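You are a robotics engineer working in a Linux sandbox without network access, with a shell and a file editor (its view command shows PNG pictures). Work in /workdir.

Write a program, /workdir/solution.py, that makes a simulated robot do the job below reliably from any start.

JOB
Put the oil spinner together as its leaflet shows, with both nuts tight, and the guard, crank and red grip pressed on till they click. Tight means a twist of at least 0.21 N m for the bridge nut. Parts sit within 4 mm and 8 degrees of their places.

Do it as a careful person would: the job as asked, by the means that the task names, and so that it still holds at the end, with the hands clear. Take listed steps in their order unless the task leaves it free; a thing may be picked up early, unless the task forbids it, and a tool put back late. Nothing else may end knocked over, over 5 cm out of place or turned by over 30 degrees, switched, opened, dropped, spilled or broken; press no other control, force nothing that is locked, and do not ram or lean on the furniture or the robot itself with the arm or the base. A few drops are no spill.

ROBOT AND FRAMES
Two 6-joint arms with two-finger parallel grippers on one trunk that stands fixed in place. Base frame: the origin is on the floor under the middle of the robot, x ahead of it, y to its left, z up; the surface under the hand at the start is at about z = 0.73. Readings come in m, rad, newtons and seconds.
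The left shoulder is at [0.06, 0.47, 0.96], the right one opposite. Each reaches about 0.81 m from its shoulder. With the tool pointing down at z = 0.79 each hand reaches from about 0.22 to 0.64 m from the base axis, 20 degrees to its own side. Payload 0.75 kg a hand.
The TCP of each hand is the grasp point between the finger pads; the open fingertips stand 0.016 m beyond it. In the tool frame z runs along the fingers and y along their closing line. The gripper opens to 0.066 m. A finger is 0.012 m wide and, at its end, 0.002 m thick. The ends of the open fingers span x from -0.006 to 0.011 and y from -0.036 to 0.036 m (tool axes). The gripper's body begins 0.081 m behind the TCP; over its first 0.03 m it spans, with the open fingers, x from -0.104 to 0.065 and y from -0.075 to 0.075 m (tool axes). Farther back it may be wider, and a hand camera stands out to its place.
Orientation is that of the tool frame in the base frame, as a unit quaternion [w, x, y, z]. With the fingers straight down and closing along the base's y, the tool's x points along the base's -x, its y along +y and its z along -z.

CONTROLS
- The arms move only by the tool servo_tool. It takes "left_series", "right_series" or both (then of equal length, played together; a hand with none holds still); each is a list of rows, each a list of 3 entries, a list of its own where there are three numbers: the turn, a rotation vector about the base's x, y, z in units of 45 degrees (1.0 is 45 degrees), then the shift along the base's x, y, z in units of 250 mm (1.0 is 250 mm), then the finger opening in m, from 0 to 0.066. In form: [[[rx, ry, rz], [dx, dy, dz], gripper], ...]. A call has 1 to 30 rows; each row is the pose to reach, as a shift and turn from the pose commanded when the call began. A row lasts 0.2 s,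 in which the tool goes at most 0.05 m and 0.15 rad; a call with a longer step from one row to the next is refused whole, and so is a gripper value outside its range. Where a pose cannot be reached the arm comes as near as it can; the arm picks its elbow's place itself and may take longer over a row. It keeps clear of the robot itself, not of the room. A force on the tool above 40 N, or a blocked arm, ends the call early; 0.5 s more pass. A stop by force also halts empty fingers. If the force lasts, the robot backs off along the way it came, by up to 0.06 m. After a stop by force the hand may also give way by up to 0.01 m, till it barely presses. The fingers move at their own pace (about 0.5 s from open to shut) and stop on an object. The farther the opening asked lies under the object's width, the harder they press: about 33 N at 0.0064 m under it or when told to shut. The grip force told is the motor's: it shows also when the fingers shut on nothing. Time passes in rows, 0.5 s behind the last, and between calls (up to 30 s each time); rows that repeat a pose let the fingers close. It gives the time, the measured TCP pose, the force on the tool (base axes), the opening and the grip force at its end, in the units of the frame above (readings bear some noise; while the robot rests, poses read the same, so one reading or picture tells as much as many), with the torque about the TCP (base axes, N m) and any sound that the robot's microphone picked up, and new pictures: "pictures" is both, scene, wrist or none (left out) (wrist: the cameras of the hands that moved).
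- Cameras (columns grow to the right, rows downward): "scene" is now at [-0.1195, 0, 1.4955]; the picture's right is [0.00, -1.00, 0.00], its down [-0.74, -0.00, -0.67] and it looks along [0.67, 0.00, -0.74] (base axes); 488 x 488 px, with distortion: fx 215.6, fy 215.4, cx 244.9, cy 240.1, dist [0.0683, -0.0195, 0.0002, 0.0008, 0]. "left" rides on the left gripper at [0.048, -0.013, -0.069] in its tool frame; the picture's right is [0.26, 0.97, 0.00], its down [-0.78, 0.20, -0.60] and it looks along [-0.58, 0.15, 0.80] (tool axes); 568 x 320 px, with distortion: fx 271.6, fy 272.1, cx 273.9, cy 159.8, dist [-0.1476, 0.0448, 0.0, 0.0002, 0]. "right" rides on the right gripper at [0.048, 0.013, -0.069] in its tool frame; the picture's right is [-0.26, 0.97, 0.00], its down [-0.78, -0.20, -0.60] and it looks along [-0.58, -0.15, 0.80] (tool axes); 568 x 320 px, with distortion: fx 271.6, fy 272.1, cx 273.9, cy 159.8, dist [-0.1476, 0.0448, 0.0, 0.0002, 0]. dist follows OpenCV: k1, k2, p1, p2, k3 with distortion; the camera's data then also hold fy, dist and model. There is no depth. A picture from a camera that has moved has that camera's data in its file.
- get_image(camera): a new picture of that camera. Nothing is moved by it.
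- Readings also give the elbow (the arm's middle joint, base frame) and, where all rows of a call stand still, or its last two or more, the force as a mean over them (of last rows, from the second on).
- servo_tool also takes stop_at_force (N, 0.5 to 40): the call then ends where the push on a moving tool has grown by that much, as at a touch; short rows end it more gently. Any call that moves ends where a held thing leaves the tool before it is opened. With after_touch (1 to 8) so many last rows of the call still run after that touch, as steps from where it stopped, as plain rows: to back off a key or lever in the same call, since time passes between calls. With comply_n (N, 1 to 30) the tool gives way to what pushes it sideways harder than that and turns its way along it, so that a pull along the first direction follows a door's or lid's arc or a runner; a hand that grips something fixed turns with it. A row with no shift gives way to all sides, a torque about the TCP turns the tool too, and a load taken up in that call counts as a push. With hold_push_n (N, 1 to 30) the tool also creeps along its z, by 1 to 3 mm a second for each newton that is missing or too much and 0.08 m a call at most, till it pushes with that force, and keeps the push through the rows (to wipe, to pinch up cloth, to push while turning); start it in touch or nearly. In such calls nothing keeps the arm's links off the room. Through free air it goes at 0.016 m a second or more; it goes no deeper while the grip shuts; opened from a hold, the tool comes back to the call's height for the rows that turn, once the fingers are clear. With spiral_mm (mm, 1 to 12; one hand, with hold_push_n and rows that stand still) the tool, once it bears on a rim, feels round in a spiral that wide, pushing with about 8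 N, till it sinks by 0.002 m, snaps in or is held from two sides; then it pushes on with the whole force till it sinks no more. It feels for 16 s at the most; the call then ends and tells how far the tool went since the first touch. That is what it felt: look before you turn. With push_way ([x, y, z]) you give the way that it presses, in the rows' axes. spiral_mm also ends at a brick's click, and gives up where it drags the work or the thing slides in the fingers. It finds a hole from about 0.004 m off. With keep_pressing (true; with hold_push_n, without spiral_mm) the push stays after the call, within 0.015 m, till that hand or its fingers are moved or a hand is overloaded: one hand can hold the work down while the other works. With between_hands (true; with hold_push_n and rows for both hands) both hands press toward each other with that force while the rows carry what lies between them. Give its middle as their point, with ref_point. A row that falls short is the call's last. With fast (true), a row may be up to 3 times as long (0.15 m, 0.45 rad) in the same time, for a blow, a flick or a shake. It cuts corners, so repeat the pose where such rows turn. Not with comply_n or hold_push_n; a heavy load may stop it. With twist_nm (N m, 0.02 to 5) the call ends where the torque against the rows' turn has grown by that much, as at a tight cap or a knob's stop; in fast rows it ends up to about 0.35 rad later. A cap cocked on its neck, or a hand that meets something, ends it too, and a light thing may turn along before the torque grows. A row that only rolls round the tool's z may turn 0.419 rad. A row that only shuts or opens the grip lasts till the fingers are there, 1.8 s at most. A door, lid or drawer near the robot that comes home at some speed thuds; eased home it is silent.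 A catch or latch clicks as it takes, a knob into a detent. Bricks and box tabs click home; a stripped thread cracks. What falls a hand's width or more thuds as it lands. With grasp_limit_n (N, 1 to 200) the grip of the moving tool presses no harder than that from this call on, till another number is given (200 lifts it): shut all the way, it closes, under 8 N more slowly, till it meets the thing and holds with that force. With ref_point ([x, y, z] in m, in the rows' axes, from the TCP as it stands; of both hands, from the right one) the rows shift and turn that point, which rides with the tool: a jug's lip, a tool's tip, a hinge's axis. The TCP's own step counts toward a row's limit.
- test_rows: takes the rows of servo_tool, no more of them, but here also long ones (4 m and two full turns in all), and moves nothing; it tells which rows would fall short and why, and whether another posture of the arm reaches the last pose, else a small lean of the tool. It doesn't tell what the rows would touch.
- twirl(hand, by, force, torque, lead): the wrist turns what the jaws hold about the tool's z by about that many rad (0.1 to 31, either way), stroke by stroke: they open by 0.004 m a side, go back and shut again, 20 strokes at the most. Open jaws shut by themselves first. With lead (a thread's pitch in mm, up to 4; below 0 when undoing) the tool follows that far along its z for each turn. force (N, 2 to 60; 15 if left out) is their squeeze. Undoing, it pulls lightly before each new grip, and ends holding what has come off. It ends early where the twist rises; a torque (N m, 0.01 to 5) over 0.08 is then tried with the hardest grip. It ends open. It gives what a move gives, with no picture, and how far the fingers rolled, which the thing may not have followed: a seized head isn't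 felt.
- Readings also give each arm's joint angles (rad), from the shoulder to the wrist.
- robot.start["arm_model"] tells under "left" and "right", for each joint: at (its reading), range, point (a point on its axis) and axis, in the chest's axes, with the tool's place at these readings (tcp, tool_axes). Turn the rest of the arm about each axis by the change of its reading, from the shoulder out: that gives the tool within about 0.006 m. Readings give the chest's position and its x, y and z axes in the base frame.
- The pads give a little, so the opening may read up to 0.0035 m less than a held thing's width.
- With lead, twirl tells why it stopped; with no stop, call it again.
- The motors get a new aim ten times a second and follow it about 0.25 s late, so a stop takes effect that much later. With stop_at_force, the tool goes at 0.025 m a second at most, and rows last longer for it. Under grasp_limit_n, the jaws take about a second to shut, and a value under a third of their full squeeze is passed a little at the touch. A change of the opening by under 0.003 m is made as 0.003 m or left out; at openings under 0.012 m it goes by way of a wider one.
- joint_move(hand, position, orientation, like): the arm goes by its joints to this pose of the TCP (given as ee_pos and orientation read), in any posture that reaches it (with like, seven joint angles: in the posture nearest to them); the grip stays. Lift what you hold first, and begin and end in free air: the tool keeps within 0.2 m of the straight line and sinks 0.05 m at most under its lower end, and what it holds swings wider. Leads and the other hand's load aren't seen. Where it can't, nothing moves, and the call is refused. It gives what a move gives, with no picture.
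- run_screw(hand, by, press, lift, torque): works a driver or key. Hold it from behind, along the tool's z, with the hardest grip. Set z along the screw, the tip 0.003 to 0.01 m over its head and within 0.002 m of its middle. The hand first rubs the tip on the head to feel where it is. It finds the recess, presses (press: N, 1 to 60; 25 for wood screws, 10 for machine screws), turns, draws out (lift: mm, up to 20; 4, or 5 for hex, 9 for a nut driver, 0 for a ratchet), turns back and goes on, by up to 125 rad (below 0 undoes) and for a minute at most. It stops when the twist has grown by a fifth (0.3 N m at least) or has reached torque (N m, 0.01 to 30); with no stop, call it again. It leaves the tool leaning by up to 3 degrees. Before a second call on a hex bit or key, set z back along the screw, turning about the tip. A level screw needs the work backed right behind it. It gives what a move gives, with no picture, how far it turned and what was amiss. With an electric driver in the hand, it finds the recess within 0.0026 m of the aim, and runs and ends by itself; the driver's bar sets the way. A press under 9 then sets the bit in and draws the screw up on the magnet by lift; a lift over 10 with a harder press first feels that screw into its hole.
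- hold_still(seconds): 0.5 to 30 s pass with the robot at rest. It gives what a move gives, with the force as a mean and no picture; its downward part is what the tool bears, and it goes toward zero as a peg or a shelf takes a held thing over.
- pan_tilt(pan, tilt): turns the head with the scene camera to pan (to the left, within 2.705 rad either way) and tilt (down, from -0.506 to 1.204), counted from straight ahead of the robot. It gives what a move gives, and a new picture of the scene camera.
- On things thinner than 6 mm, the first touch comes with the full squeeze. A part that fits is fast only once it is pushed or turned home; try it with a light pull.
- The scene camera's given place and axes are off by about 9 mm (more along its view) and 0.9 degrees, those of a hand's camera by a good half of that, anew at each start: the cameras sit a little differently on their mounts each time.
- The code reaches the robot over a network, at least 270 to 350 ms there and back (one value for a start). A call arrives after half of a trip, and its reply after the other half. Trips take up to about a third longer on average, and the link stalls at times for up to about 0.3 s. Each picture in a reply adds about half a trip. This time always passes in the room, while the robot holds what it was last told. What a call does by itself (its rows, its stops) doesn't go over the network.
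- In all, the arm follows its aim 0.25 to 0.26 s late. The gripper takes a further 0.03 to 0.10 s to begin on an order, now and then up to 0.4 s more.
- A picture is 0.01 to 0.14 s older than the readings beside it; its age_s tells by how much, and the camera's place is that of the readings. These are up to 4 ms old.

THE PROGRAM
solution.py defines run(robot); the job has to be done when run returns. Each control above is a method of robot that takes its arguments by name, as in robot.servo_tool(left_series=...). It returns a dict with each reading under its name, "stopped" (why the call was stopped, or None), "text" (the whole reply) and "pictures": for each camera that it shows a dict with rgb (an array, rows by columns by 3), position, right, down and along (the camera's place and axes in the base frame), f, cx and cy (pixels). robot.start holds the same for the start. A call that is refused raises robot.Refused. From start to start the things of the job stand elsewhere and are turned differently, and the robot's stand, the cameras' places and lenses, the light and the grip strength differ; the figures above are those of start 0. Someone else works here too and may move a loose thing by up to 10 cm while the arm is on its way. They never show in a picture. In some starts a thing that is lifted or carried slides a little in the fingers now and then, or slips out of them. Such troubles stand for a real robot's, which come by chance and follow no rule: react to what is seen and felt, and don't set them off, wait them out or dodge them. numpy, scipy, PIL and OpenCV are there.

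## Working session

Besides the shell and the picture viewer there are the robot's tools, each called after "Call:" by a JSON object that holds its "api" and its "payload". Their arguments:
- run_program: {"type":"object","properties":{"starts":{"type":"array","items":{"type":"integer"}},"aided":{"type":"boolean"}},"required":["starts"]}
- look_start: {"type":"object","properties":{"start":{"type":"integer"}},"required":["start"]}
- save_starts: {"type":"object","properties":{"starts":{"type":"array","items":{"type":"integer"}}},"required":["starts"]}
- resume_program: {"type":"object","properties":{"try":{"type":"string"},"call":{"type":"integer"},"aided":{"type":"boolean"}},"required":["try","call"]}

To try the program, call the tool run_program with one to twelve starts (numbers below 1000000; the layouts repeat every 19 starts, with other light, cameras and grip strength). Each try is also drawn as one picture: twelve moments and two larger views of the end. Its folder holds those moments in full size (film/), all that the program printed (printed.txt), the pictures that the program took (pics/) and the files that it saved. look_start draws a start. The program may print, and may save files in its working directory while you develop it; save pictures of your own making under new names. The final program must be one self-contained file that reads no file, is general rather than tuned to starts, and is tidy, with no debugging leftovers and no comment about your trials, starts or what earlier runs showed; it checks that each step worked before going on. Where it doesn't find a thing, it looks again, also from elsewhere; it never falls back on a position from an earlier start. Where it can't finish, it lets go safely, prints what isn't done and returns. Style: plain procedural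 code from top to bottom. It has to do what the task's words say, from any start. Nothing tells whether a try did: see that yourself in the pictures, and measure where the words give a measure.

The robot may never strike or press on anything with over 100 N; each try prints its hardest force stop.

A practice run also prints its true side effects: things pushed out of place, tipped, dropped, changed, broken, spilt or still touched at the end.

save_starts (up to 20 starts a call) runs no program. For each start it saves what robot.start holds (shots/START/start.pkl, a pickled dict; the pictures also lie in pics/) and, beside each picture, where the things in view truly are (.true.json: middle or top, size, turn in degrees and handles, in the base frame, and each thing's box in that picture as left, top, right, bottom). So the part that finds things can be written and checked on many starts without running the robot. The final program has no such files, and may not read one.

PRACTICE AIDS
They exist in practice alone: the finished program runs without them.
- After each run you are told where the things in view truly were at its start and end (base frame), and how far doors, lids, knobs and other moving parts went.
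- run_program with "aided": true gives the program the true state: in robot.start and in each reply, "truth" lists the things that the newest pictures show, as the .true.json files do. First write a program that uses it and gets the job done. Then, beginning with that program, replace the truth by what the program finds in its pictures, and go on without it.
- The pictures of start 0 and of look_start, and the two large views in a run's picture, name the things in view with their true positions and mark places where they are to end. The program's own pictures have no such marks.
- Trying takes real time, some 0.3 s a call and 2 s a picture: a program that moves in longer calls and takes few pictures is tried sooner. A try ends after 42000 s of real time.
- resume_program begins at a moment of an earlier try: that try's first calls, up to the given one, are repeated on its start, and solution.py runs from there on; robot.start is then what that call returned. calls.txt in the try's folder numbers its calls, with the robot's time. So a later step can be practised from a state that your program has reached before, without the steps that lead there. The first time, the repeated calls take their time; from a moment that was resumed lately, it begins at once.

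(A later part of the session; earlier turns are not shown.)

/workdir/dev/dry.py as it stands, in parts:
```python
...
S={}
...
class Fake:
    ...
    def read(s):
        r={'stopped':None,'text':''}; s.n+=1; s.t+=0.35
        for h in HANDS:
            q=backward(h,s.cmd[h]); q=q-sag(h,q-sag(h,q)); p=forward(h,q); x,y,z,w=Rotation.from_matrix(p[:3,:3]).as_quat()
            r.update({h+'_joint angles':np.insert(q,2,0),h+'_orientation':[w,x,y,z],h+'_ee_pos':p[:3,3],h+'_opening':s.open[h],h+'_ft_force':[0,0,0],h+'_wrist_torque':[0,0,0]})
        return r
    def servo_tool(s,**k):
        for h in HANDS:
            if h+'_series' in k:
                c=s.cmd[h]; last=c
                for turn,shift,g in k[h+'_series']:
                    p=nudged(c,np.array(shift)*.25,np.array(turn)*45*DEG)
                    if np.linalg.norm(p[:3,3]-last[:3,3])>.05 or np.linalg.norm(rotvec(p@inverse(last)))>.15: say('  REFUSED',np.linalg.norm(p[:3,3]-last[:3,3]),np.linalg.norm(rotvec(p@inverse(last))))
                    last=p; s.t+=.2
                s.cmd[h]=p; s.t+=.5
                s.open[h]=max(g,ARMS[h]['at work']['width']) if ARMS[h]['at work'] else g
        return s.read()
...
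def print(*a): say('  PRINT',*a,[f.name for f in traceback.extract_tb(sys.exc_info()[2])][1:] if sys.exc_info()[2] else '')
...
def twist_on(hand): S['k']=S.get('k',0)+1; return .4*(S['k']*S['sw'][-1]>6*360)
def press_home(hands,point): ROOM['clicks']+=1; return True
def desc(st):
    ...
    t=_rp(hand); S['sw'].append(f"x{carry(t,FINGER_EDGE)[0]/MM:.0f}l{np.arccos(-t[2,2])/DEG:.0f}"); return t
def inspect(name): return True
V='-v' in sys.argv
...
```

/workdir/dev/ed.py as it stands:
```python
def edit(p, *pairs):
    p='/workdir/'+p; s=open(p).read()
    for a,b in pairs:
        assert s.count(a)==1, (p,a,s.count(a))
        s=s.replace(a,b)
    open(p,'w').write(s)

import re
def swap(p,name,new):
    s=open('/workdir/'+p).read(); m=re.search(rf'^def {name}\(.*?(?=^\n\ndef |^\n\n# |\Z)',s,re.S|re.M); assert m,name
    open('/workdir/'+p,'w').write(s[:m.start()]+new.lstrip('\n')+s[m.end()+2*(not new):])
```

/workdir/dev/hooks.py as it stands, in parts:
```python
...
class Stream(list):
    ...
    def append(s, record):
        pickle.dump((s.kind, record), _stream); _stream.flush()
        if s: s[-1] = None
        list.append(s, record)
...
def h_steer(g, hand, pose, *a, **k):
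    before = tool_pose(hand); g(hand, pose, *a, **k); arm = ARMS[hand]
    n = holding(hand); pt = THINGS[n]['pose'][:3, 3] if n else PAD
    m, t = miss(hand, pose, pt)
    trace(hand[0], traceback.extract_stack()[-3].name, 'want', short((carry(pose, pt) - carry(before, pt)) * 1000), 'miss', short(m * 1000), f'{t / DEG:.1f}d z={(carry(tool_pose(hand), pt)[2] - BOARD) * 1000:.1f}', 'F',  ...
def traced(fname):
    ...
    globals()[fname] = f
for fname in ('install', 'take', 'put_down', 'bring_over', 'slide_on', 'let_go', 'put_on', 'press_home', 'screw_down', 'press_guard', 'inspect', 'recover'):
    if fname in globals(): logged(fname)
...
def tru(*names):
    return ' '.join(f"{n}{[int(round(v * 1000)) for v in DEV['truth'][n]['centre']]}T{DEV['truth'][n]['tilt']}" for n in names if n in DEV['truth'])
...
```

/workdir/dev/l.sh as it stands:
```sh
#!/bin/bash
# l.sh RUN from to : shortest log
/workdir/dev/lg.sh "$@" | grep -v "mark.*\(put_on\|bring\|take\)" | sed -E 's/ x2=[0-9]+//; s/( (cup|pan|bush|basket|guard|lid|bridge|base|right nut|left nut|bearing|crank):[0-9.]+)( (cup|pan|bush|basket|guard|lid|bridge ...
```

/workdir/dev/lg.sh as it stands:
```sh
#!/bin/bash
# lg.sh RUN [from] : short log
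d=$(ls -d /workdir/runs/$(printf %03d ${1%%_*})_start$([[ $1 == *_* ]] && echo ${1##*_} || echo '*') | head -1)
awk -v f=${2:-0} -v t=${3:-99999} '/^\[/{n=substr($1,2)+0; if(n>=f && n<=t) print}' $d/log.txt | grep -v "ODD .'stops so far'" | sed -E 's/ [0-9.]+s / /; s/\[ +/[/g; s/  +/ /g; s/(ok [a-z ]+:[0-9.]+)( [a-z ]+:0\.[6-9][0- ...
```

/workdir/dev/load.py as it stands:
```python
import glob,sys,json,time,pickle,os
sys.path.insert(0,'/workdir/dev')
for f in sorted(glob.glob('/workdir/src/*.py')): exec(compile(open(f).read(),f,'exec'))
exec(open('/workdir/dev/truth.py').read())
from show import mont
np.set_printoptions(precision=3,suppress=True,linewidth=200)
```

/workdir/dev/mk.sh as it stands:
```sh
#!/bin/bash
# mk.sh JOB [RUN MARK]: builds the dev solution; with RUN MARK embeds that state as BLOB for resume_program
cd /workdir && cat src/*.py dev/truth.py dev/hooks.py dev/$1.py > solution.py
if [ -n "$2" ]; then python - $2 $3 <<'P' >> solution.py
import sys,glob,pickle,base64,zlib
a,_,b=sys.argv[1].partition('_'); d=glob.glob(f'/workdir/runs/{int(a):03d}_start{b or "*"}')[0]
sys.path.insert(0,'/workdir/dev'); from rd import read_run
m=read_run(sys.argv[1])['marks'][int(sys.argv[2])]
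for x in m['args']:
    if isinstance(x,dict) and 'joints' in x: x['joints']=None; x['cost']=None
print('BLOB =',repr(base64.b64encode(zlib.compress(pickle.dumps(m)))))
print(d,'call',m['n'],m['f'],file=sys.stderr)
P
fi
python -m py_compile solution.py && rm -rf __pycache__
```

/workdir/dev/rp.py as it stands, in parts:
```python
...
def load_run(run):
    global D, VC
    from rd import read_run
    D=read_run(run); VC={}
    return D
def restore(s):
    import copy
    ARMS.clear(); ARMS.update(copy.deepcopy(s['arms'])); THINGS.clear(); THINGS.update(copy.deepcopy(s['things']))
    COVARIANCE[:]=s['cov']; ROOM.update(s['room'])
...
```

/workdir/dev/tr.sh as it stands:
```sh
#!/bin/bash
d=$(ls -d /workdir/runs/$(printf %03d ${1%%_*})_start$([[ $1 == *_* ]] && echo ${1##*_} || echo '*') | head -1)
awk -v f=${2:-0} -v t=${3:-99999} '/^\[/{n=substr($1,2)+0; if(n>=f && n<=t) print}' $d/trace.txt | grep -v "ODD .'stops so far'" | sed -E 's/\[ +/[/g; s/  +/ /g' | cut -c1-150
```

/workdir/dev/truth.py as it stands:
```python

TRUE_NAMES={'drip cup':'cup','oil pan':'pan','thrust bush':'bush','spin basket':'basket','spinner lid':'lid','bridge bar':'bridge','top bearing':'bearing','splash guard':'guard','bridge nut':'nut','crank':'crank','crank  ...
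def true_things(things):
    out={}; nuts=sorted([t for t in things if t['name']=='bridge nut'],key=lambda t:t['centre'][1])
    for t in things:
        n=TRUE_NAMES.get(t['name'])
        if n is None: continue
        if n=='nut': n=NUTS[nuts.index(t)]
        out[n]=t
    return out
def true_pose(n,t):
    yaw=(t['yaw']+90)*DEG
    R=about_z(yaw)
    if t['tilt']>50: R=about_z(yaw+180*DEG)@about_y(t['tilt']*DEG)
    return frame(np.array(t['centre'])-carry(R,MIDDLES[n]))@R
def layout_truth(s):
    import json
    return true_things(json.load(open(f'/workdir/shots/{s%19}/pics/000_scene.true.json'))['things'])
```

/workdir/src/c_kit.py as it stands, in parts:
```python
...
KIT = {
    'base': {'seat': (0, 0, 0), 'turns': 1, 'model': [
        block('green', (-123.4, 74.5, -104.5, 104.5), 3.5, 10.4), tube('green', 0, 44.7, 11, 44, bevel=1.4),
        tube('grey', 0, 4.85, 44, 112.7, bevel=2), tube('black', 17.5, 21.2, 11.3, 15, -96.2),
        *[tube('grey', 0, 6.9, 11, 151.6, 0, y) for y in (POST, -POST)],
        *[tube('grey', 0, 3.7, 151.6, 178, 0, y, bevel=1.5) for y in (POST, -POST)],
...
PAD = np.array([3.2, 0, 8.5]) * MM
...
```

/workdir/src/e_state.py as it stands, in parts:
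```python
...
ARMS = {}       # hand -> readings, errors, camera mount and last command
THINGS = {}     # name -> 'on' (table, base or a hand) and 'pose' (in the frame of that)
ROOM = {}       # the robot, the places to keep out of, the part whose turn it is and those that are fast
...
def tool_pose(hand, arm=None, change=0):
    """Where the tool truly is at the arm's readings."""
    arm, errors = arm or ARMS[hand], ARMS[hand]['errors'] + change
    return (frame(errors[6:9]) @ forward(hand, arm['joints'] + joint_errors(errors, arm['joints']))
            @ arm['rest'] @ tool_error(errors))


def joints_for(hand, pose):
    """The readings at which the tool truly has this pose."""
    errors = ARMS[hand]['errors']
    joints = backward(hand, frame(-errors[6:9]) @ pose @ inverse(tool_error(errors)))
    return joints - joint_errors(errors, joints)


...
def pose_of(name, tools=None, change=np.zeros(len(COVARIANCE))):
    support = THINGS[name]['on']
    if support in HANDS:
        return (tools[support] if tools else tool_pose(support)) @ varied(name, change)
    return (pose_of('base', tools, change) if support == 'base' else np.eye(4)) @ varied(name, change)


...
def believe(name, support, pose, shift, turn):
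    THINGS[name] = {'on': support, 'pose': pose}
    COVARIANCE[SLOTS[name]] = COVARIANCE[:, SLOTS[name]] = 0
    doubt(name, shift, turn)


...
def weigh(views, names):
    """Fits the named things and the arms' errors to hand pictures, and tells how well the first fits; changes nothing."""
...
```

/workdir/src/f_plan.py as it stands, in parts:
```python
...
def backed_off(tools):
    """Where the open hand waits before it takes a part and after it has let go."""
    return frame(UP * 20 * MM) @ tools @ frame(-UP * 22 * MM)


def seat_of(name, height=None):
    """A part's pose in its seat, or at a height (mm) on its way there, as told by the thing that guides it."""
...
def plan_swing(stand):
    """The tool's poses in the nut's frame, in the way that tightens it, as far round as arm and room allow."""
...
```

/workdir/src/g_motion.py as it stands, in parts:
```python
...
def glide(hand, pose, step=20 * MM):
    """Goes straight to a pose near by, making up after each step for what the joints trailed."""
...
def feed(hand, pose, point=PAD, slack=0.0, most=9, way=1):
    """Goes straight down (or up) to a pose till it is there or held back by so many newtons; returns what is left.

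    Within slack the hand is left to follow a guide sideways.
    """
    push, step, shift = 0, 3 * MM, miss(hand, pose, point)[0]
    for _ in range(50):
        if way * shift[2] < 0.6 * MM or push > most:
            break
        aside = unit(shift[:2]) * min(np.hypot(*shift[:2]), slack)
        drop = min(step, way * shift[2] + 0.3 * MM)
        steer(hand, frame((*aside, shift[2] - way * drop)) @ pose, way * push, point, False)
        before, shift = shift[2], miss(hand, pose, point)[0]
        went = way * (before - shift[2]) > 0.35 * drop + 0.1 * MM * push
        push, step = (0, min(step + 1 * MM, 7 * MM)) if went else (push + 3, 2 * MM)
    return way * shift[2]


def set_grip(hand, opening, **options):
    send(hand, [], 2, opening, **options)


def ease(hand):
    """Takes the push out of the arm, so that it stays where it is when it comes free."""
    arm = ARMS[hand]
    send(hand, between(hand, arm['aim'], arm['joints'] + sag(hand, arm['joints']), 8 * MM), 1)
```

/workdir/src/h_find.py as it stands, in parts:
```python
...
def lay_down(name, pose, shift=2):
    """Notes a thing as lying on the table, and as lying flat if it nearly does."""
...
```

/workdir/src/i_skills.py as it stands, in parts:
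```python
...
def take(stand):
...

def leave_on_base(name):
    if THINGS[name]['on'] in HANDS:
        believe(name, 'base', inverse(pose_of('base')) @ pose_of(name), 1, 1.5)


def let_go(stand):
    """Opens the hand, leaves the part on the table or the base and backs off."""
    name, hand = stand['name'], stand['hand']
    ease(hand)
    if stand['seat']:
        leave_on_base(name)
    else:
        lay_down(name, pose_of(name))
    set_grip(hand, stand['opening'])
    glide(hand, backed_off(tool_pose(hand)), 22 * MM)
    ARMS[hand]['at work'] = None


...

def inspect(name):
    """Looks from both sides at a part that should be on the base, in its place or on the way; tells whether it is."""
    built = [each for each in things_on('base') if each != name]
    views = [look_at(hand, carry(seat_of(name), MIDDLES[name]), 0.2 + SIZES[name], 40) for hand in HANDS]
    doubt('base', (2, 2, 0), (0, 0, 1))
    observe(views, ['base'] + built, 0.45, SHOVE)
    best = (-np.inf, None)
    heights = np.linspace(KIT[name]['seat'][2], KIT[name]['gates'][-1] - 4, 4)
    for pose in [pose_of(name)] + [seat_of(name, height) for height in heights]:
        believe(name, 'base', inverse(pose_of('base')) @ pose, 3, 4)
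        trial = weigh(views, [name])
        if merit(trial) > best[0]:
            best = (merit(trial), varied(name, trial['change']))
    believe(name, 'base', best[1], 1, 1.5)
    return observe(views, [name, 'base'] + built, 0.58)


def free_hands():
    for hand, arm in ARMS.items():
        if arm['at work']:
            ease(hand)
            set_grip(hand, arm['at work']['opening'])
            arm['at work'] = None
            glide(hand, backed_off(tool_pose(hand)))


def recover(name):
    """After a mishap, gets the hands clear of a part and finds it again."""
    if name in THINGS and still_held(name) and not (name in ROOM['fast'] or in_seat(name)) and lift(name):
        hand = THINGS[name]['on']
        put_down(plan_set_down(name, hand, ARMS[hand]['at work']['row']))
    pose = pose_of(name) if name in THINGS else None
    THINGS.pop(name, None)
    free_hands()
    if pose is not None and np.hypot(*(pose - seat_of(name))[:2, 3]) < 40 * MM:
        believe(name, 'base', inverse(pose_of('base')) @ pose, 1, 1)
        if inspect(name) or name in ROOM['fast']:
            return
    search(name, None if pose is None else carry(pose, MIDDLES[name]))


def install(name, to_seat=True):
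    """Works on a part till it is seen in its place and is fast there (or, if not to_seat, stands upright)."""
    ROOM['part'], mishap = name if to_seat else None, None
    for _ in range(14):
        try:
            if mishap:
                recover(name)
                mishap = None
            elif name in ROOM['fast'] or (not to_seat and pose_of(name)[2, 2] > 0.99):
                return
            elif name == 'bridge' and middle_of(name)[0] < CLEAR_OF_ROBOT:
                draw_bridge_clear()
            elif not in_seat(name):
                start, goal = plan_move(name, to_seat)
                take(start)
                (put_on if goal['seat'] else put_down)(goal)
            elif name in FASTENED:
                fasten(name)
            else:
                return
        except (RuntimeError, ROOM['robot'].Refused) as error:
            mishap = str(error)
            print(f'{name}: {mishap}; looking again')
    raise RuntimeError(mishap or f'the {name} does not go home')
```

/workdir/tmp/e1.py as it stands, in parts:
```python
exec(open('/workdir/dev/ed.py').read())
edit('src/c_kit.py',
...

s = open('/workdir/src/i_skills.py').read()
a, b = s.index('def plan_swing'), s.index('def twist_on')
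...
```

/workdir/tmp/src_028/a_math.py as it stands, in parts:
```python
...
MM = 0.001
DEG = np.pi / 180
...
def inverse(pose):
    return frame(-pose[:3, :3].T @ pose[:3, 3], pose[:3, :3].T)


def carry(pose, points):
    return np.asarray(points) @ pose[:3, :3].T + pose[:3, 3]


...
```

```bash
cd /workdir && cat > tmp/e2.py <<'E'
exec(open('/workdir/dev/ed.py').read())
edit('src/g_motion.py',
("push, step = (0, min(step + 1 * MM, 7 * MM)) if went else (push + 3, 2 * MM)",
 "push, step = (max(push - 3, 0), min(step + 1 * MM, 7 * MM)) if went else (push + 3, 2 * MM)"),
("if way * shift[2] < 0.6 * MM or push > most:", "if way * shift[2] < 0.6 * MM or push > most or ARMS[hand]['force'][2] > 32:"))
s = open('/workdir/src/i_skills.py').read()
a, b = s.index('def free_hands'), s.index('def recover')
s = s[:a] + s[b:]
open('/workdir/src/i_skills.py', 'w').write(s)
swap('src/i_skills.py', 'leave_on_base', '''def free_hands():
    """Opens the hands that are at work, no wider than there is room for, and backs them off."""
    for hand, arm in ARMS.items():
        if arm['at work']:
            ease(hand)
            set_grip(hand, arm['at work']['opening'])
            arm['at work'] = None
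            glide(hand, backed_off(tool_pose(hand)))
''')
swap('src/i_skills.py', 'let_go', '''def let_go(stand):
    """Leaves the held part on the base or the table."""
    name = stand['name']
    if stand['seat']:
        believe(name, 'base', inverse(pose_of('base')) @ pose_of(name), 1.2, 1.5)
    else:
        lay_down(name, pose_of(name))
    free_hands()
''')
edit('src/i_skills.py',
("""                take(start)
""", """                take(start)
                ARMS[goal['hand']]['at work'] = goal
"""))
edit('dev/dry.py',
("def press_home(hands,point): ROOM['clicks']+=1; return True", "def press_home(name,hands,point):\n    if point is not PAD: ROOM['fast'].add(name)\ndef weigh(views,names): return {'edges':1}"),
("ARMS[h]['at work']['width'])", "ARMS[h]['at work'].get('width',0))"),
("def inspect(name): return True", """def inspect(name):
    if name=='bearing': THINGS[name]['pose'][2,3]=KIT[name]['seat'][2]*MM
    return True
_pt=plan_touch
def plan_touch(name,hand,*a):
    c,t=_pt(name,hand,*a)
    if name!='guard': S['sw'].append(f"{name[0]}{hand[0]}{c:.1f}"+(f"l{np.arccos(-t[2,2])/DEG:.0f}" if t is not None else ''))
    return c,t"""))
edit('dev/hooks.py', ("'press_guard', 'inspect'", "'press_guard', 'press_top', 'inspect'"),
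("f'push {a[0]} ' + tru(n or 'guard')", "f'push {a[0]} ' + tru(n or ROOM['part'] or 'grip')"))
E
python tmp/e2.py; (OMP_NUM_THREADS=1 python dev/dry.py 0 18 > tmp/d1.txt & OMP_NUM_THREADS=1 python dev/dry.py 7 2 > tmp/d2.txt; wait); cat tmp/d1.txt tmp/d2.txt | cut -c1-200
```

```text
layout 0 [433.  20.]
  far view lend_an_eye pan right 0.21/0.18 slope 30/40 az 0
  PRINT the spinner is put together 
  swings ['x-14l65', 'x-14l65', 285.0, 285.0, 'bl0.2l15', 'br0.5l25', 'cl0.3l20', 'cr0.5l25', 'gl0.6l30', 'gr0.9l35'] sim 1771s calls 630 cpu 33s mem 234
layout 18 [582. -30.]
  far view lend_an_eye pan right 0.31/0.18 slope 40/40 az -0
  bearing 7s L h0,11 [az-64 t40 b1.24 g2/19] [az-90 t40 b1.38 g8/30] via-0
  PRINT the spinner is put together 
  swings ['x-27l65', 'x-23l65', 112.5, 90.0, 'bl2.3l55', 'br1.3l40', 'cl2.1l55', 'cr1.3l45', 'gl4.3l60', 'gr2.1l55'] sim 1971s calls 670 cpu 56s mem 316
layout 7 [583. 120.]
  far view lend_an_eye pan right 0.24/0.18 slope 20/40 az 15
  lid 0s R h0,21 [az37 t30 b0.73 g12/30] [az80 t30 b1.31 g12/30] via1
  left nut 0s R h0,11 [az33 t10 b1.62 g3/30] [az50 t10 b1.00 g3/30] via1
  crank 1s R h0,13 [az20 t5 b1.24 g6/30] [az120 t5 b0.87 g6/30] via1
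  PRINT the spinner is put together 
  swings ['x-23l65', 'x-14l65', 60.0, 142.5, 'bl0.6l30', 'brinf', 'cl0.6l30', 'crinf', 'gl1.2l40', 'grinf'] sim 2082s calls 734 cpu 31s mem 234
layout 2 [583.  20.]
  far view lend_an_eye pan right 0.31/0.18 slope 20/40 az -0
  left nut 1s R h0,11 [az31 t0 b1.52 g4/30] [az50 t0 b1.16 g4/30] via1
  crank 1s R h0,13 [az-49 t0 b1.27 g6/30] [az90 t0 b1.00 g6/30] via1
  grip 0s L h0,26 [az-100 t55 b1.29 g18/19] [az-40 t55 b0.61 g14/28] seat
  PRINT the spinner is put together 
  swings ['x-23l65', 'x-27l65', 90.0, 97.5, 'bl1.5l45', 'br1.9l50', 'cl1.3l45', 'cr1.8l50', 'gl2.4l55', 'gr3.4l60'] sim 2046s calls 704 cpu 42s mem 241
```

```bash
cd /workdir
dev/mk.sh j_full; cp -r src tmp/src_030
```

```text
(no output)
```

Call:
{"api": "run_program", "payload": {"starts": [57,58,59,60,63,64,69,75], "aided": true}}

```text
start 57: the program ran to its end; ended at 448 s after 171 calls; force stops 0; side effects: none; picture: runs/030_start57/film.png
truly, at the start (base frame, m): drip cup middle [0.434, 0.447, 0.751], turned 114.0 degrees; oil pan middle [0.273, 0.248, 0.752], turned -180.0 degrees; thrust bush middle [0.32, 0.446, 0.745], turned 177.0 degrees; spin basket middle [0.239, -0.172, 0.797], turned -167.0 degrees; spinner lid middle [0.443, -0.195, 0.75], turned -90.0 degrees; bridge bar middle [0.238, 0.02, 0.744], turned -90.0 degrees; top bearing middle [0.497, 0.422, 0.748], turned -14.0 degrees; splash guard middle [0.438, 0.265, 0.771], turned 81.0 degrees; bridge nut middle [0.248, -0.305, 0.745], turned -90.0 degrees; bridge nut middle [0.299, -0.417, 0.742], turned -20.0 degrees; crank middle [0.317, -0.289, 0.752], turned 147.0 degrees; crank grip middle [0.517, -0.344, 0.749], turned 26.0 degrees; spinner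 base middle [0.409, 0.02, 0.827], turned -90.0 degrees; beige work board middle [0.358, 0.02, 0.738], turned -90.0 degrees
truly, at the end (base frame, m): drip cup middle [0.434, 0.447, 0.751], turned 114.0 degrees; oil pan middle [0.273, 0.248, 0.752], turned -180.0 degrees; thrust bush middle [0.32, 0.446, 0.745], turned 177.0 degrees; spin basket middle [0.305, -0.159, 0.797], turned -167.0 degrees; spinner lid middle [0.443, -0.195, 0.75], turned -90.0 degrees; bridge bar middle [0.238, 0.02, 0.744], turned -90.0 degrees; top bearing middle [0.497, 0.422, 0.748], turned -14.0 degrees; splash guard middle [0.438, 0.265, 0.771], turned 81.0 degrees; bridge nut middle [0.248, -0.305, 0.745], turned -90.0 degrees; bridge nut middle [0.299, -0.417, 0.742], turned -20.0 degrees; crank middle [0.317, -0.289, 0.752], turned 147.0 degrees; crank grip middle [0.76, -0.257, 0.741], turned -91.0 degrees; bag spout middle [0.478, -0.505, 0.763], turned -90.0 degrees; spacer sleeve middle [0.533, -0.575, 0.797], turned -90.0 degrees; ring arm middle [0.453, -0.702, 0.738], turned 0.0 degrees
giving up: the grip is not to be seen
not done: cup, pan, bush, basket, guard, lid, bridge, right nut, left nut, bearing, crank, grip

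start 58: the program ran to its end; ended at 2167 s after 931 calls; force stops 0; side effects: none; picture: runs/030_start58/film.png
truly, at the start (base frame, m): drip cup middle [0.532, 0.461, 0.751], turned 121.0 degrees; oil pan middle [0.323, 0.298, 0.752], turned 180.0 degrees; thrust bush middle [0.471, 0.48, 0.745], turned 25.0 degrees; spin basket middle [0.328, -0.162, 0.797], turned 83.0 degrees; spinner lid middle [0.503, -0.159, 0.75], turned 31.0 degrees; bridge bar middle [0.288, 0.07, 0.744], turned -90.0 degrees; top bearing middle [0.418, 0.478, 0.748], turned 96.0 degrees; splash guard middle [0.501, 0.338, 0.771], turned 2.0 degrees; bridge nut middle [0.298, -0.255, 0.745], turned -90.0 degrees; bridge nut middle [0.27, -0.337, 0.745], turned -70.0 degrees; crank middle [0.439, -0.317, 0.752], turned -89.0 degrees; crank grip middle [0.417, -0.403, 0.741], turned -169.0 degrees; spinner base middle [0.459, 0.07, 0.827], turned -90.0 degrees; beige work board middle [0.408, 0.07, 0.738], turned -90.0 degrees; spinner leaflet middle [0.714, 0.081, 0.863], turned -92.0 degrees
truly, at the end (base frame, m): drip cup middle [0.4, 0.112, 0.763], turned 175.0 degrees; oil pan middle [0.461, 0.168, 0.796], turned -48.0 degrees; spin basket middle [0.471, 0.177, 0.869], turned 132.0 degrees; spinner lid middle [0.472, 0.177, 0.874], turned 153.0 degrees; bridge bar middle [0.47, 0.175, 0.896], turned -47.0 degrees; top bearing middle [0.418, 0.478, 0.748], turned 96.0 degrees; splash guard middle [0.471, 0.177, 0.835], turned -5.0 degrees; bridge nut middle [0.53, 0.112, 0.909], turned 162.0 degrees; bridge nut middle [0.411, 0.242, 0.909], turned 7.0 degrees; crank middle [0.439, -0.316, 0.752], turned -89.0 degrees; crank grip middle [0.408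, -0.088, 0.754], turned 171.0 degrees; bag spout middle [0.528, -0.455, 0.763], turned -90.0 degrees; spacer sleeve middle [0.583, -0.525, 0.797], turned -90.0 degrees; ring arm middle [0.503, -0.652, 0.738], turned 0.0 degrees
left nut: the left arm stopped short: stopped in row 18 (left hand): the held thing left the tool; the commanded pose is now the measured one; looking again
left nut: the left arm stopped short: stopped in row 18 (left hand): the held thing left the tool; the commanded pose is now the measured one; looking again
left nut: the left arm stopped short: stopped in row 20 (left hand): the held thing left the tool; the commanded pose is now the measured one; looking again
left nut: the left arm stopped short: stopped in row 22 (left hand): the held thing left the tool; the commanded pose is now the measured one; looking again
left nut: the left arm stopped short: stopped in row 21 (left hand): the held thing left the tool; the commanded pose is now the measured one; looking again
left nut: the left nut has left its stud; looking again
giving up: the left nut does not go home
not done: left nut, bearing, crank, grip

start 59: the program ran to its end; ended at 3260 s after 1162 calls; force stops 0; side effects: none; picture: runs/030_start59/film.png
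truly, at the start (base frame, m): drip cup middle [0.587, 0.353, 0.751], turned -96.0 degrees; oil pan middle [0.423, 0.248, 0.752], turned 180.0 degrees; thrust bush middle [0.646, 0.369, 0.745], turned -15.0 degrees; spin basket middle [0.418, -0.185, 0.797], turned -90.0 degrees; spinner lid middle [0.568, -0.188, 0.75], turned 12.0 degrees; bridge bar middle [0.388, 0.02, 0.744], turned -90.0 degrees; top bearing middle [0.517, 0.384, 0.748], turned 73.0 degrees; splash guard middle [0.596, 0.226, 0.771], turned -81.0 degrees; bridge nut middle [0.448, -0.277, 0.745], turned 41.0 degrees; bridge nut middle [0.374, -0.367, 0.745], turned -90.0 degrees; crank middle [0.513, -0.367, 0.752], turned 71.0 degrees; crank grip middle [0.586, -0.299, 0.749], turned 144.0 degrees; beige work board middle [0.508, 0.02, 0.738], turned -90.0 degrees; spinner base middle [0.559, 0.02, 0.827], turned -90.0 degrees
truly, at the end (base frame, m): drip cup middle [0.487, 0.02, 0.763], turned -97.0 degrees; oil pan middle [0.571, 0.018, 0.806], turned -81.0 degrees; thrust bush middle [0.646, 0.369, 0.745], turned -15.0 degrees; spin basket middle [0.418, -0.185, 0.797], turned -90.0 degrees; spinner lid middle [0.568, -0.188, 0.75], turned 12.0 degrees; bridge bar middle [0.388, 0.02, 0.744], turned -90.0 degrees; top bearing middle [0.517, 0.384, 0.748], turned 73.0 degrees; splash guard middle [0.596, 0.226, 0.771], turned -81.0 degrees; bridge nut middle [0.448, -0.277, 0.745], turned 41.0 degrees; bridge nut middle [0.374, -0.367, 0.745], turned -90.0 degrees; crank middle [0.513, -0.367, 0.752], turned 71.0 degrees; crank grip middle [0.51, 0.296, 0.754], turned 51.0 degrees; bag spout middle [0.628, -0.505, 0.763], turned -90.0 degrees
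pan: the pan does not go on; looking again
pan: the left arm stopped short: out of reach; looking again
pan: the pan is not to be seen; looking again
pan: the pan is not to be seen; looking again
pan: the pan is not to be seen; looking again
pan: the pan is not to be seen; looking again
pan: the pan is not to be seen; looking again
pan: the pan is not to be seen; looking again
pan: the pan is not to be seen; looking again
pan: the pan is not to be seen; looking again
pan: the pan is not to be seen; looking again
pan: the pan is not to be seen; looking again
pan: the pan is not to be seen; looking again
pan: the pan is not to be seen; looking again
giving up: the pan is not to be seen
not done: pan, bush, basket, guard, lid, bridge, right nut, left nut, bearing, crank, grip

start 60: the program ran to its end; ended at 1930 s after 831 calls; force stops 1, the hardest at 40 N; side effects: none; picture: runs/030_start60/film.png
truly, at the start (base frame, m): drip cup middle [0.35, 0.468, 0.751], turned 87.0 degrees; oil pan middle [0.273, 0.348, 0.752], turned 180.0 degrees; thrust bush middle [0.282, 0.556, 0.742], turned -14.0 degrees; spin basket middle [0.276, -0.104, 0.797], turned -100.0 degrees; spinner lid middle [0.443, -0.095, 0.75], turned -90.0 degrees; bridge bar middle [0.238, 0.12, 0.744], turned -90.0 degrees; top bearing middle [0.508, 0.523, 0.748], turned -69.0 degrees; splash guard middle [0.451, 0.336, 0.771], turned -90.0 degrees; bridge nut middle [0.275, -0.227, 0.745], turned 2.0 degrees; bridge nut middle [0.277, -0.316, 0.743], turned -5.0 degrees; crank middle [0.385, -0.259, 0.752], turned 142.0 degrees; crank grip middle [0.497, -0.293, 0.749], turned -139.0 degrees; spinner base middle [0.409, 0.12, 0.827], turned -90.0 degrees;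 beige work board middle [0.358, 0.12, 0.738], turned -90.0 degrees; spinner leaflet middle [0.65, 0.132, 0.863], turned -90.0 degrees; bag spout middle [0.478, -0.405, 0.763], turned -90.0 degrees
truly, at the end (base frame, m): drip cup middle [0.339, 0.123, 0.763], turned 86.0 degrees; oil pan middle [0.423, 0.122, 0.796], turned -92.0 degrees; spin basket middle [0.435, 0.121, 0.869], turned -74.0 degrees; spinner lid middle [0.436, 0.122, 0.874], turned -40.0 degrees; bridge bar middle [0.215, 0.401, 0.744], turned 78.0 degrees; top bearing middle [0.508, 0.523, 0.748], turned -69.0 degrees; splash guard middle [0.436, 0.121, 0.835], turned -112.0 degrees; bridge nut middle [0.275, -0.227, 0.745], turned 2.0 degrees; bridge nut middle [0.277, -0.317, 0.742], turned -5.0 degrees; crank middle [0.385, -0.259, 0.752], turned 142.0 degrees; crank grip middle [0.376, -0.014, 0.754], turned -14.0 degrees; spacer sleeve middle [0.533, -0.475, 0.797], turned -90.0 degrees; bag spout middle [0.478, -0.405, 0.763], turned -90.0 degrees; ring arm middle [0.453, -0.602, 0.738], turned 0.0 degrees
bridge: the left hand is held up; looking again
bridge: the left arm stopped short: stopped in row 2 (left hand): the force on the tool passed its limit at 40 N (the readings are from after the stop); the commanded pose is now the measured one; looking again
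bridge: the left arm stopped short: out of reach; looking again
bridge: the left arm stopped short: out of reach; looking again
bridge: the left arm stopped short: out of reach; looking again
bridge: the left arm stopped short: out of reach; looking again
bridge: the left arm stopped short: out of reach; looking again
bridge: the left arm stopped short: out of reach; looking again
bridge: the left arm stopped short: out of reach; looking again
giving up: the bridge does not go home
not done: bridge, right nut, left nut, bearing, crank, grip

start 63: the program ran to its end; ended at 2586 s after 1085 calls; force stops 1, the hardest at 40 N; side effects: none; picture: runs/030_start63/film.png
truly, at the start (base frame, m): drip cup middle [0.441, 0.507, 0.749], turned 175.0 degrees; oil pan middle [0.373, 0.298, 0.752], turned 180.0 degrees; thrust bush middle [0.566, 0.414, 0.745], turned -86.0 degrees; spin basket middle [0.355, -0.131, 0.797], turned -123.0 degrees; spinner lid middle [0.543, -0.145, 0.75], turned -90.0 degrees; bridge bar middle [0.316, 0.072, 0.744], turned -98.0 degrees; top bearing middle [0.611, 0.445, 0.748], turned -83.0 degrees; splash guard middle [0.543, 0.295, 0.771], turned -90.0 degrees; bridge nut middle [0.378, -0.253, 0.745], turned 17.0 degrees; bridge nut middle [0.391, -0.335, 0.745], turned 83.0 degrees; crank middle [0.451, -0.317, 0.752], turned -177.0 degrees; crank grip middle [0.645, -0.258, 0.741], turned -15.0 degrees; beige work board middle [0.458, 0.07, 0.738], turned -90.0 degrees; spinner base middle [0.509, 0.07, 0.827], turned -90.0 degrees
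truly, at the end (base frame, m): drip cup middle [0.491, 0.063, 0.764], turned 116.0 degrees; oil pan middle [0.55, 0.122, 0.796], turned -46.0 degrees; spin basket middle [0.56, 0.131, 0.869], turned -50.0 degrees; spinner lid middle [0.561, 0.131, 0.874], turned -91.0 degrees; bridge bar middle [0.562, 0.131, 0.896], turned -45.0 degrees; top bearing middle [0.611, 0.445, 0.748], turned -83.0 degrees; splash guard middle [0.56, 0.131, 0.835], turned -9.0 degrees; bridge nut middle [0.622, 0.069, 0.909], turned -110.0 degrees; bridge nut middle [0.498, 0.193, 0.91], turned 158.0 degrees; crank middle [0.451, -0.317, 0.752], turned -177.0 degrees; crank grip middle [0.45, -0.08, 0.754], turned -122.0 degrees; bag spout middle [0.578, -0.455, 0.763], turned -90.0 degrees; spacer sleeve middle [0.633, -0.525, 0.797], turned -90.0 degrees; ring arm middle [0.553, -0.653, 0.738], turned 0.0 degrees
grip: the right hand is held up; looking again
guard: the guard is not where it was; looking again
guard: the right arm stopped short: stopped in row 15 (right hand): the force on the tool passed its limit at 40 N (the readings are from after the stop); the commanded pose is now the measured one; looking again
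left nut: the left arm stopped short: stopped in row 20 (left hand): the held thing left the tool; the commanded pose is now the measured one; looking again
left nut: the left arm stopped short: stopped in row 21 (left hand): the held thing left the tool; the commanded pose is now the measured one; looking again
left nut: the left arm stopped short: stopped in row 24 (left hand): the held thing left the tool; the commanded pose is now the measured one; looking again
left nut: the left arm stopped short: stopped in row 5 (left hand): the held thing left the tool; the commanded pose is now the measured one; looking again
left nut: the left arm stopped short: stopped in row 20 (left hand): the held thing left the tool; the commanded pose is now the measured one; looking again
left nut: the left arm stopped short: stopped in row 20 (left hand): the held thing left the tool; the commanded pose is now the measured one; looking again
giving up: the left nut does not go home
not done: left nut, bearing, crank, grip

start 64: the program ran to its end; ended at 2731 s after 1126 calls; force stops 0; side effects: none; picture: runs/030_start64/film.png
truly, at the start (base frame, m): drip cup middle [0.57, 0.49, 0.751], turned 97.0 degrees; oil pan middle [0.423, 0.348, 0.752], turned 180.0 degrees; thrust bush middle [0.519, 0.504, 0.745], turned -142.0 degrees; spin basket middle [0.418, -0.085, 0.797], turned -90.0 degrees; spinner lid middle [0.603, -0.082, 0.75], turned 87.0 degrees; bridge bar middle [0.378, 0.091, 0.744], turned -91.0 degrees; top bearing middle [0.37, 0.492, 0.748], turned 110.0 degrees; splash guard middle [0.593, 0.345, 0.771], turned -90.0 degrees; bridge nut middle [0.423, -0.202, 0.745], turned 93.0 degrees; bridge nut middle [0.411, -0.318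, 0.742], turned 74.0 degrees; crank middle [0.502, -0.263, 0.752], turned 140.0 degrees; crank grip middle [0.634, -0.274, 0.749], turned -90.0 degrees; beige work board middle [0.508, 0.12, 0.738], turned -90.0 degrees; spinner base middle [0.559, 0.12, 0.827], turned -90.0 degrees
truly, at the end (base frame, m): drip cup middle [0.48, 0.157, 0.763], turned 105.0 degrees; oil pan middle [0.56, 0.184, 0.796], turned -73.0 degrees; spin basket middle [0.573, 0.187, 0.869], turned -45.0 degrees; spinner lid middle [0.573, 0.187, 0.874], turned 175.0 degrees; bridge bar middle [0.571, 0.188, 0.896], turned -72.0 degrees; top bearing middle [0.37, 0.492, 0.748], turned 110.0 degrees; splash guard middle [0.573, 0.187, 0.835], turned -52.0 degrees; bridge nut middle [0.599, 0.103, 0.909], turned 172.0 degrees; bridge nut middle [0.546, 0.271, 0.909], turned 172.0 degrees; crank middle [0.502, -0.263, 0.752], turned 140.0 degrees; crank grip middle [0.373, 0.235, 0.754], turned -63.0 degrees
bridge: the left arm stopped short: stopped in row 6 (left hand): the held thing left the tool; the commanded pose is now the measured one; looking again
left nut: the left arm stopped short: stopped in row 19 (left hand): the held thing left the tool; the commanded pose is now the measured one; looking again
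left nut: the left arm stopped short: stopped in row 22 (left hand): the held thing left the tool; the commanded pose is now the measured one; looking again
left nut: the left arm stopped short: stopped in row 19 (left hand): the held thing left the tool; the commanded pose is now the measured one; looking again
left nut: the left arm stopped short: stopped in row 18 (left hand): the held thing left the tool; the commanded pose is now the measured one; looking again
left nut: the left arm stopped short: stopped in row 21 (left hand): the held thing left the tool; the commanded pose is now the measured one; looking again
left nut: the left arm stopped short: stopped in row 26 (left hand): the held thing left the tool; the commanded pose is now the measured one; looking again
giving up: the left nut does not go home
not done: left nut, bearing, crank, grip

start 69: the program ran to its end; ended at 2371 s after 981 calls; force stops 0; side effects: none; picture: runs/030_start69/film.png
truly, at the start (base frame, m): drip cup middle [0.614, 0.414, 0.751], turned 95.0 degrees; oil pan middle [0.423, 0.248, 0.752], turned -180.0 degrees; thrust bush middle [0.614, 0.36, 0.745], turned 167.0 degrees; spin basket middle [0.418, -0.185, 0.797], turned -90.0 degrees; spinner lid middle [0.593, -0.195, 0.75], turned -90.0 degrees; bridge bar middle [0.358, 0.01, 0.744], turned -94.0 degrees; top bearing middle [0.426, 0.462, 0.743], turned -10.0 degrees; splash guard middle [0.593, 0.245, 0.771], turned -90.0 degrees; bridge nut middle [0.473, -0.287, 0.745], turned 100.0 degrees; bridge nut middle [0.478, -0.404, 0.745], turned 6.0 degrees; crank middle [0.501, -0.34, 0.752], turned -90.0 degrees; crank grip middle [0.639, -0.403, 0.749], turned -72.0 degrees; beige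 work board middle [0.508, 0.02, 0.738], turned -90.0 degrees; spinner base middle [0.559, 0.02, 0.827], turned -90.0 degrees
truly, at the end (base frame, m): drip cup middle [0.489, 0.016, 0.763], turned 76.0 degrees; oil pan middle [0.573, 0.017, 0.796], turned -89.0 degrees; spin basket middle [0.586, 0.018, 0.869], turned 14.0 degrees; spinner lid middle [0.586, 0.017, 0.874], turned -121.0 degrees; bridge bar middle [0.585, 0.017, 0.896], turned -89.0 degrees; top bearing middle [0.426, 0.462, 0.743], turned -10.0 degrees; splash guard middle [0.586, 0.018, 0.835], turned -164.0 degrees; bridge nut middle [0.587, -0.07, 0.909], turned 170.0 degrees; bridge nut middle [0.584, 0.106, 0.909], turned 156.0 degrees; crank middle [0.501, -0.34, 0.752], turned -90.0 degrees; crank grip middle [0.417, -0.018, 0.754], turned -176.0 degrees; bag spout middle [0.628, -0.505, 0.763], turned -90.0 degrees
bearing: no hand has room to take the bearing; looking again
bearing: no hand has room to take the bearing; looking again
bearing: no hand has room to take the bearing; looking again
bearing: no hand has room to take the bearing; looking again
bearing: no hand has room to take the bearing; looking again
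bearing: no hand has room to take the bearing; looking again
bearing: no hand has room to take the bearing; looking again
giving up: the bearing does not go home
not done: bearing, crank, grip

start 75: the program ran to its end; ended at 2892 s after 1259 calls; force stops 0; side effects: none; picture: runs/030_start75/film.png
truly, at the start (base frame, m): drip cup middle [0.459, 0.407, 0.749], turned -13.0 degrees; oil pan middle [0.423, 0.198, 0.752], turned 180.0 degrees; thrust bush middle [0.574, 0.3, 0.745], turned -33.0 degrees; spin basket middle [0.418, -0.235, 0.797], turned -90.0 degrees; spinner lid middle [0.576, -0.267, 0.75], turned 166.0 degrees; bridge bar middle [0.388, -0.03, 0.744], turned -90.0 degrees; top bearing middle [0.599, 0.445, 0.74], turned 26.0 degrees; splash guard middle [0.593, 0.195, 0.771], turned -90.0 degrees; bridge nut middle [0.428, -0.327, 0.745], turned 158.0 degrees; bridge nut middle [0.512, -0.466, 0.743], turned 65.0 degrees; crank middle [0.54, -0.385, 0.752], turned -95.0 degrees; crank grip middle [0.656, -0.411, 0.749], turned 142.0 degrees; beige work board middle [0.508, -0.03, 0.738], turned -90.0 degrees; spinner base middle [0.558, -0.03, 0.827], turned -90.0 degrees
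truly, at the end (base frame, m): drip cup middle [0.487, -0.034, 0.763], turned -131.0 degrees; oil pan middle [0.572, -0.032, 0.796], turned -88.0 degrees; spin basket middle [0.584, -0.032, 0.869], turned -148.0 degrees; spinner lid middle [0.584, -0.032, 0.874], turned 126.0 degrees; bridge bar middle [0.583, -0.033, 0.896], turned -89.0 degrees; top bearing middle [0.584, -0.032, 0.901], turned 128.0 degrees; splash guard middle [0.585, -0.032, 0.835], turned -158.0 degrees; bridge nut middle [0.587, -0.12, 0.909], turned 178.0 degrees; bridge nut middle [0.582, 0.056, 0.909], turned 149.0 degrees; crank middle [0.607, -0.033, 0.93], turned -91.0 degrees; crank grip middle [0.633, -0.033, 0.945], turned -141.0 degrees
bearing: the bearing did not stay where it was put; looking again
the spinner is put together
```

```bash
cd /workdir; n=$(grep "screw_down left nut" runs/030_start58/log.txt | head -1 | sed -E 's/^\[([0-9]+).*/\1/'); dev/l.sh 30_58 $((n-14)) $((n+45)) | grep -v "MOVED \(cup\|pan\|bush\|basket\|lid\|guard\|bridge\)" | cut -c1-130; dev/tr.sh 30_58 $((n-3)) $((n+6))
```

```text
[728] obs167 lr ok left nut:0.87 left nut@base [483.4 161. 917.1] tilt 0.3 | err [0.4 3. 0.1] T0 Y70
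[733] obs168 l ok left nut:0.87 left nut@base [483.7 160.7 917.1] tilt 0.2 | err [0.7 2.7 0.1] T0 Y70
[735] obs169 l ok left nut:0.85 left nut@base [483.5 160.8 917.1] tilt 0.1 | err [0.5 2.8 0.1] T0 Y70
[739] obs170 l ok left nut:0.83 left nut@base [483.6 160.8 917.1] tilt 0.1 | err [0.6 2.8 0.1] T0 Y70
[742] mark64 >> screw_down left nut
[746] obs171 l ok left nut:0.87 left nut@base [484. 160.6 916.5] tilt 0.0 | err [1. 2.6 0.5] T0 Y-72
[760] obs172 l ok left nut:0.86 left nut@base [484. 160.8 913.3] tilt 0.0 | err [1. 2.8 -0.7] T0 Y161
[773] obs173 l ok left nut:0.85 left nut@base [483.6 161.1 910.5] tilt 0.0 | err [0.6 3.1 -0.5] T0 Y17
[778] MOVED base [0.459, 0.07, 0.827] [0.456, 0.079, 0.827] tilt 0
[778] ODD {'stopped': 'stopped in row 18 (left hand): the held thing left the tool; the commanded pose is now the measured one', '
[778] PRINT left nut: the left arm stopped short: stopped in row 18 (left hand): the held thing left the tool; the commanded pose 
[778] mark65 >> recover left nut
[783] mark66 >> inspect left nut
[740] l settle want [1.3 0.7 -5.1] miss [-0.7 -0.9 -0.3] 0.2d z=182.3 F [2.3 -1.6 3.0] 
[741] l settle want [0.7 0.9 0.3] miss [-0.4 0.6 -2.1] 0.2d z=180.5 F [7.9 -6.3 -0.6] 
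[742] l settle want [0.4 -0.6 2.1] miss [0.5 -0.1 0.5] 0.2d z=183.1 F [-2.3 0.7 -3.8] 
[742] >> screw_down left nut
[743] TWIST 0.05 open 29.1 T [-8. 13. 5.] roll -5 nut [0.483, 0.158, 0.916] -162.0 base[459, 70, 827]T0
[748] TWIST 0.01 open 28.8 T [21. 30. 1.] roll -1 nut [0.483, 0.158, 0.915] -85.0 base[459, 70, 827]T0
```

```bash
cd /workdir && cat > tmp/sw.py <<'E'
import sys; sys.path.insert(0,'/workdir/dev')
exec(open('/workdir/dev/rp.py').read().split("if __name__")[0])
for run in sys.argv[1:]:
    load_run(run); seen=set()
    for m in D['marks']:
        if m['f']=='screw_down' and m['args'][0]['name'] not in seen:
            st=m['args'][0]; seen.add(st['name']); restore(m['state']); sw=plan_swing(st); q=joints_for(st['hand'],seat_of(st['name'])@sw)
            print(run,m['n'],st['name'],st['hand'],'n',len(sw),'slant',round(np.arccos(min(1,-st['tool'][2,2]))/DEG),'q5',np.round(q[[0,-1],5],2),'q3',np.round(q[[0,-1],3],2),'now',np.round(ARMS[st['hand']]['joints'][5],2), 'hold', carry(inverse(st['pose'])@st['tool'],PAD)/MM)
            for c in D['calls'][m['n']:m['n']+2]:
                r=c['r']; h=st['hand']
                if h+'_opening' in r: print('   ',c['n'],r[h+'_opening'],r[h+'_finger_force'],r[h+'_joint angles'],r[h+'_ft_force'],r[h+'_wrist_torque'],(r['stopped'] or '')[:30])
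E
OMP_NUM_THREADS=1 python tmp/sw.py 30_58 30_63 30_64 30_69 30_75
```

```text
30_58 592 right nut right n 14 slant 25 q5 [-1.1  0.9] q3 [ 0.3 -0.4] now -0.15 hold [-0. -0. 11.]
    593 0.0288 19.1 [0.937, 0.894, 0.0, 0.66, -0.386, 1.368, 0.935] [-7.3, -12.1, -2.3] [0.34, -0.1, 0.13] 
    594 0.0387 0.1 [0.712, 0.873, 0.0, 0.689, 0.332, 1.339, -1.066] [-12.5, -9.9, -2.0] [0.07, -0.2, -0.1] 
30_58 742 left nut left n 39 slant 0 q5 [ 2.5 -2.5] q3 [-0. -0.] now -0.03 hold [ 0.  0. 11.]
    743 0.0291 19.3 [0.641, 0.63, 0.0, 1.065, -0.002, 1.443, -2.503] [8.3, -6.0, 3.1] [-0.08, 0.13, 0.05] 
    744 0.039 0.1 [0.63, 0.648, 0.0, 1.042, 0.002, 1.45, 1.138] [10.0, -8.5, 0.0] [0.11, 0.15, 0.0] 
30_63 721 right nut right n 12 slant 50 q5 [-1.2  1.2] q3 [ 0.8 -0.8] now -0.24 hold [-0. -0. 11.]
    722 0.0288 19.3 [0.881, 0.953, 0.0, 0.719, -0.798, 1.0, 1.182] [-5.4, -8.7, 0.8] [0.16, 0.02, 0.18] 
    723 0.0389 0.1 [0.522, 0.981, 0.0, 0.663, 0.773, 1.044, -1.154] [-11.5, -5.8, 0.0] [-0.02, -0.18, -0.14] 
30_63 895 left nut left n 22 slant 15 q5 [ 1.4 -1.5] q3 [-0.2  0.3] now 0.05 hold [-0.  0. 11.]
    896 0.0288 19.5 [0.483, 0.88, 0.0, 0.628, 0.328, 1.602, -1.477] [-12.1, 5.4, 0.6] [-0.05, -0.28, 0.14] 
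    897 0.0389 0.0 [0.654, 0.92, 0.0, 0.545, -0.187, 1.669, 1.407] [-12.3, 10.8, -2.8] [-0.19, -0.12, 0.0] 
30_64 726 right nut left n 10 slant 40 q5 [ 1.  -0.8] q3 [-0.5  0.6] now -0.0 hold [ 0. -0. 13.]
    727 0.0286 18.3 [0.559, 0.88, 0.0, 0.754, 0.56, 0.963, -0.813] [-8.5, 4.4, 1.9] [-0.07, -0.36, 0.18] 
    728 0.0385 0.1 [0.815, 0.932, 0.0, 0.658, -0.471, 1.061, 0.942] [-9.5, 9.9, -1.9] [-0.18, -0.01, -0.1] 
30_64 921 left nut left n 22 slant 15 q5 [ 1.5 -1.4] q3 [-0.2  0.3] now 0.12 hold [ 0. -0. 11.]
    922 0.0281 18.5 [0.356, 0.909, 0.0, 0.576, 0.328, 1.607, -1.389] [-7.0, 2.3, 0.6] [0.19, -0.14, 0.13] 
    923 0.039 0.0 [0.529, 0.911, 0.0, 0.564, -0.194, 1.621, 1.497] [-6.5, 4.1, -0.7] [-0.08, -0.03, 0.01] 
30_69 694 right nut right n 14 slant 45 q5 [-1.3  1.2] q3 [ 0.7 -0.8] now -0.2 hold [ 0. -0. 11.]
    695 0.0279 18.5 [0.86, 0.967, 0.0, 0.649, -0.78, 1.178, 1.161] [-9.4, -11.3, 0.7] [0.26, -0.01, 0.16] 
    696 0.0391 0.1 [0.483, 0.97, 0.0, 0.637, 0.656, 1.18, -1.244] [-12.6, -6.6, -0.7] [0.0, -0.21, -0.12] 
30_69 860 left nut left n 14 slant 35 q5 [ 1.1 -1.1] q3 [-0.6  0.5] now -0.11 hold [-0.  0. 11.]
    861 0.0286 18.9 [0.454, 0.892, 0.0, 0.705, 0.52, 1.258, -1.068] [-9.8, 4.7, 1.7] [-0.02, -0.12, 0.12] 
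    862 0.0384 0.0 [0.763, 0.897, 0.0, 0.696, -0.545, 1.264, 1.127] [-4.5, 5.3, 0.1] [-0.12, 0.0, -0.06] 
30_75 756 right nut right n 14 slant 30 q5 [-1.1  1. ] q3 [ 0.4 -0.5] now 0.06 hold [-0.  0. 11.]
    757 0.0292 17.0 [0.726, 0.881, 0.0, 0.693, -0.463, 1.274, 1.018] [-9.4, -8.9, -0.6] [0.28, -0.13, 0.07] 
    758 0.0391 0.0 [0.457, 0.918, 0.0, 0.614, 0.426, 1.332, -1.066] [-11.1, -6.5, -2.3] [-0.01, -0.14, -0.07] 
30_75 916 left nut left n 13 slant 45 q5 [ 1.2 -1.2] q3 [-0.7  0.7] now -0.0 hold [-0.  0. 11.]
    917 0.0282 16.4 [0.482, 0.946, 0.0, 0.681, 0.723, 1.136, -1.148] [-10.8, 2.7, -0.7] [-0.01, -0.19, 0.14] 
    918 0.0392 0.0 [0.843, 0.916, 0.0, 0.723, -0.7, 1.105, 1.171] [-9.5, 10.5, -0.6] [-0.12, -0.07, -0.12] 
```

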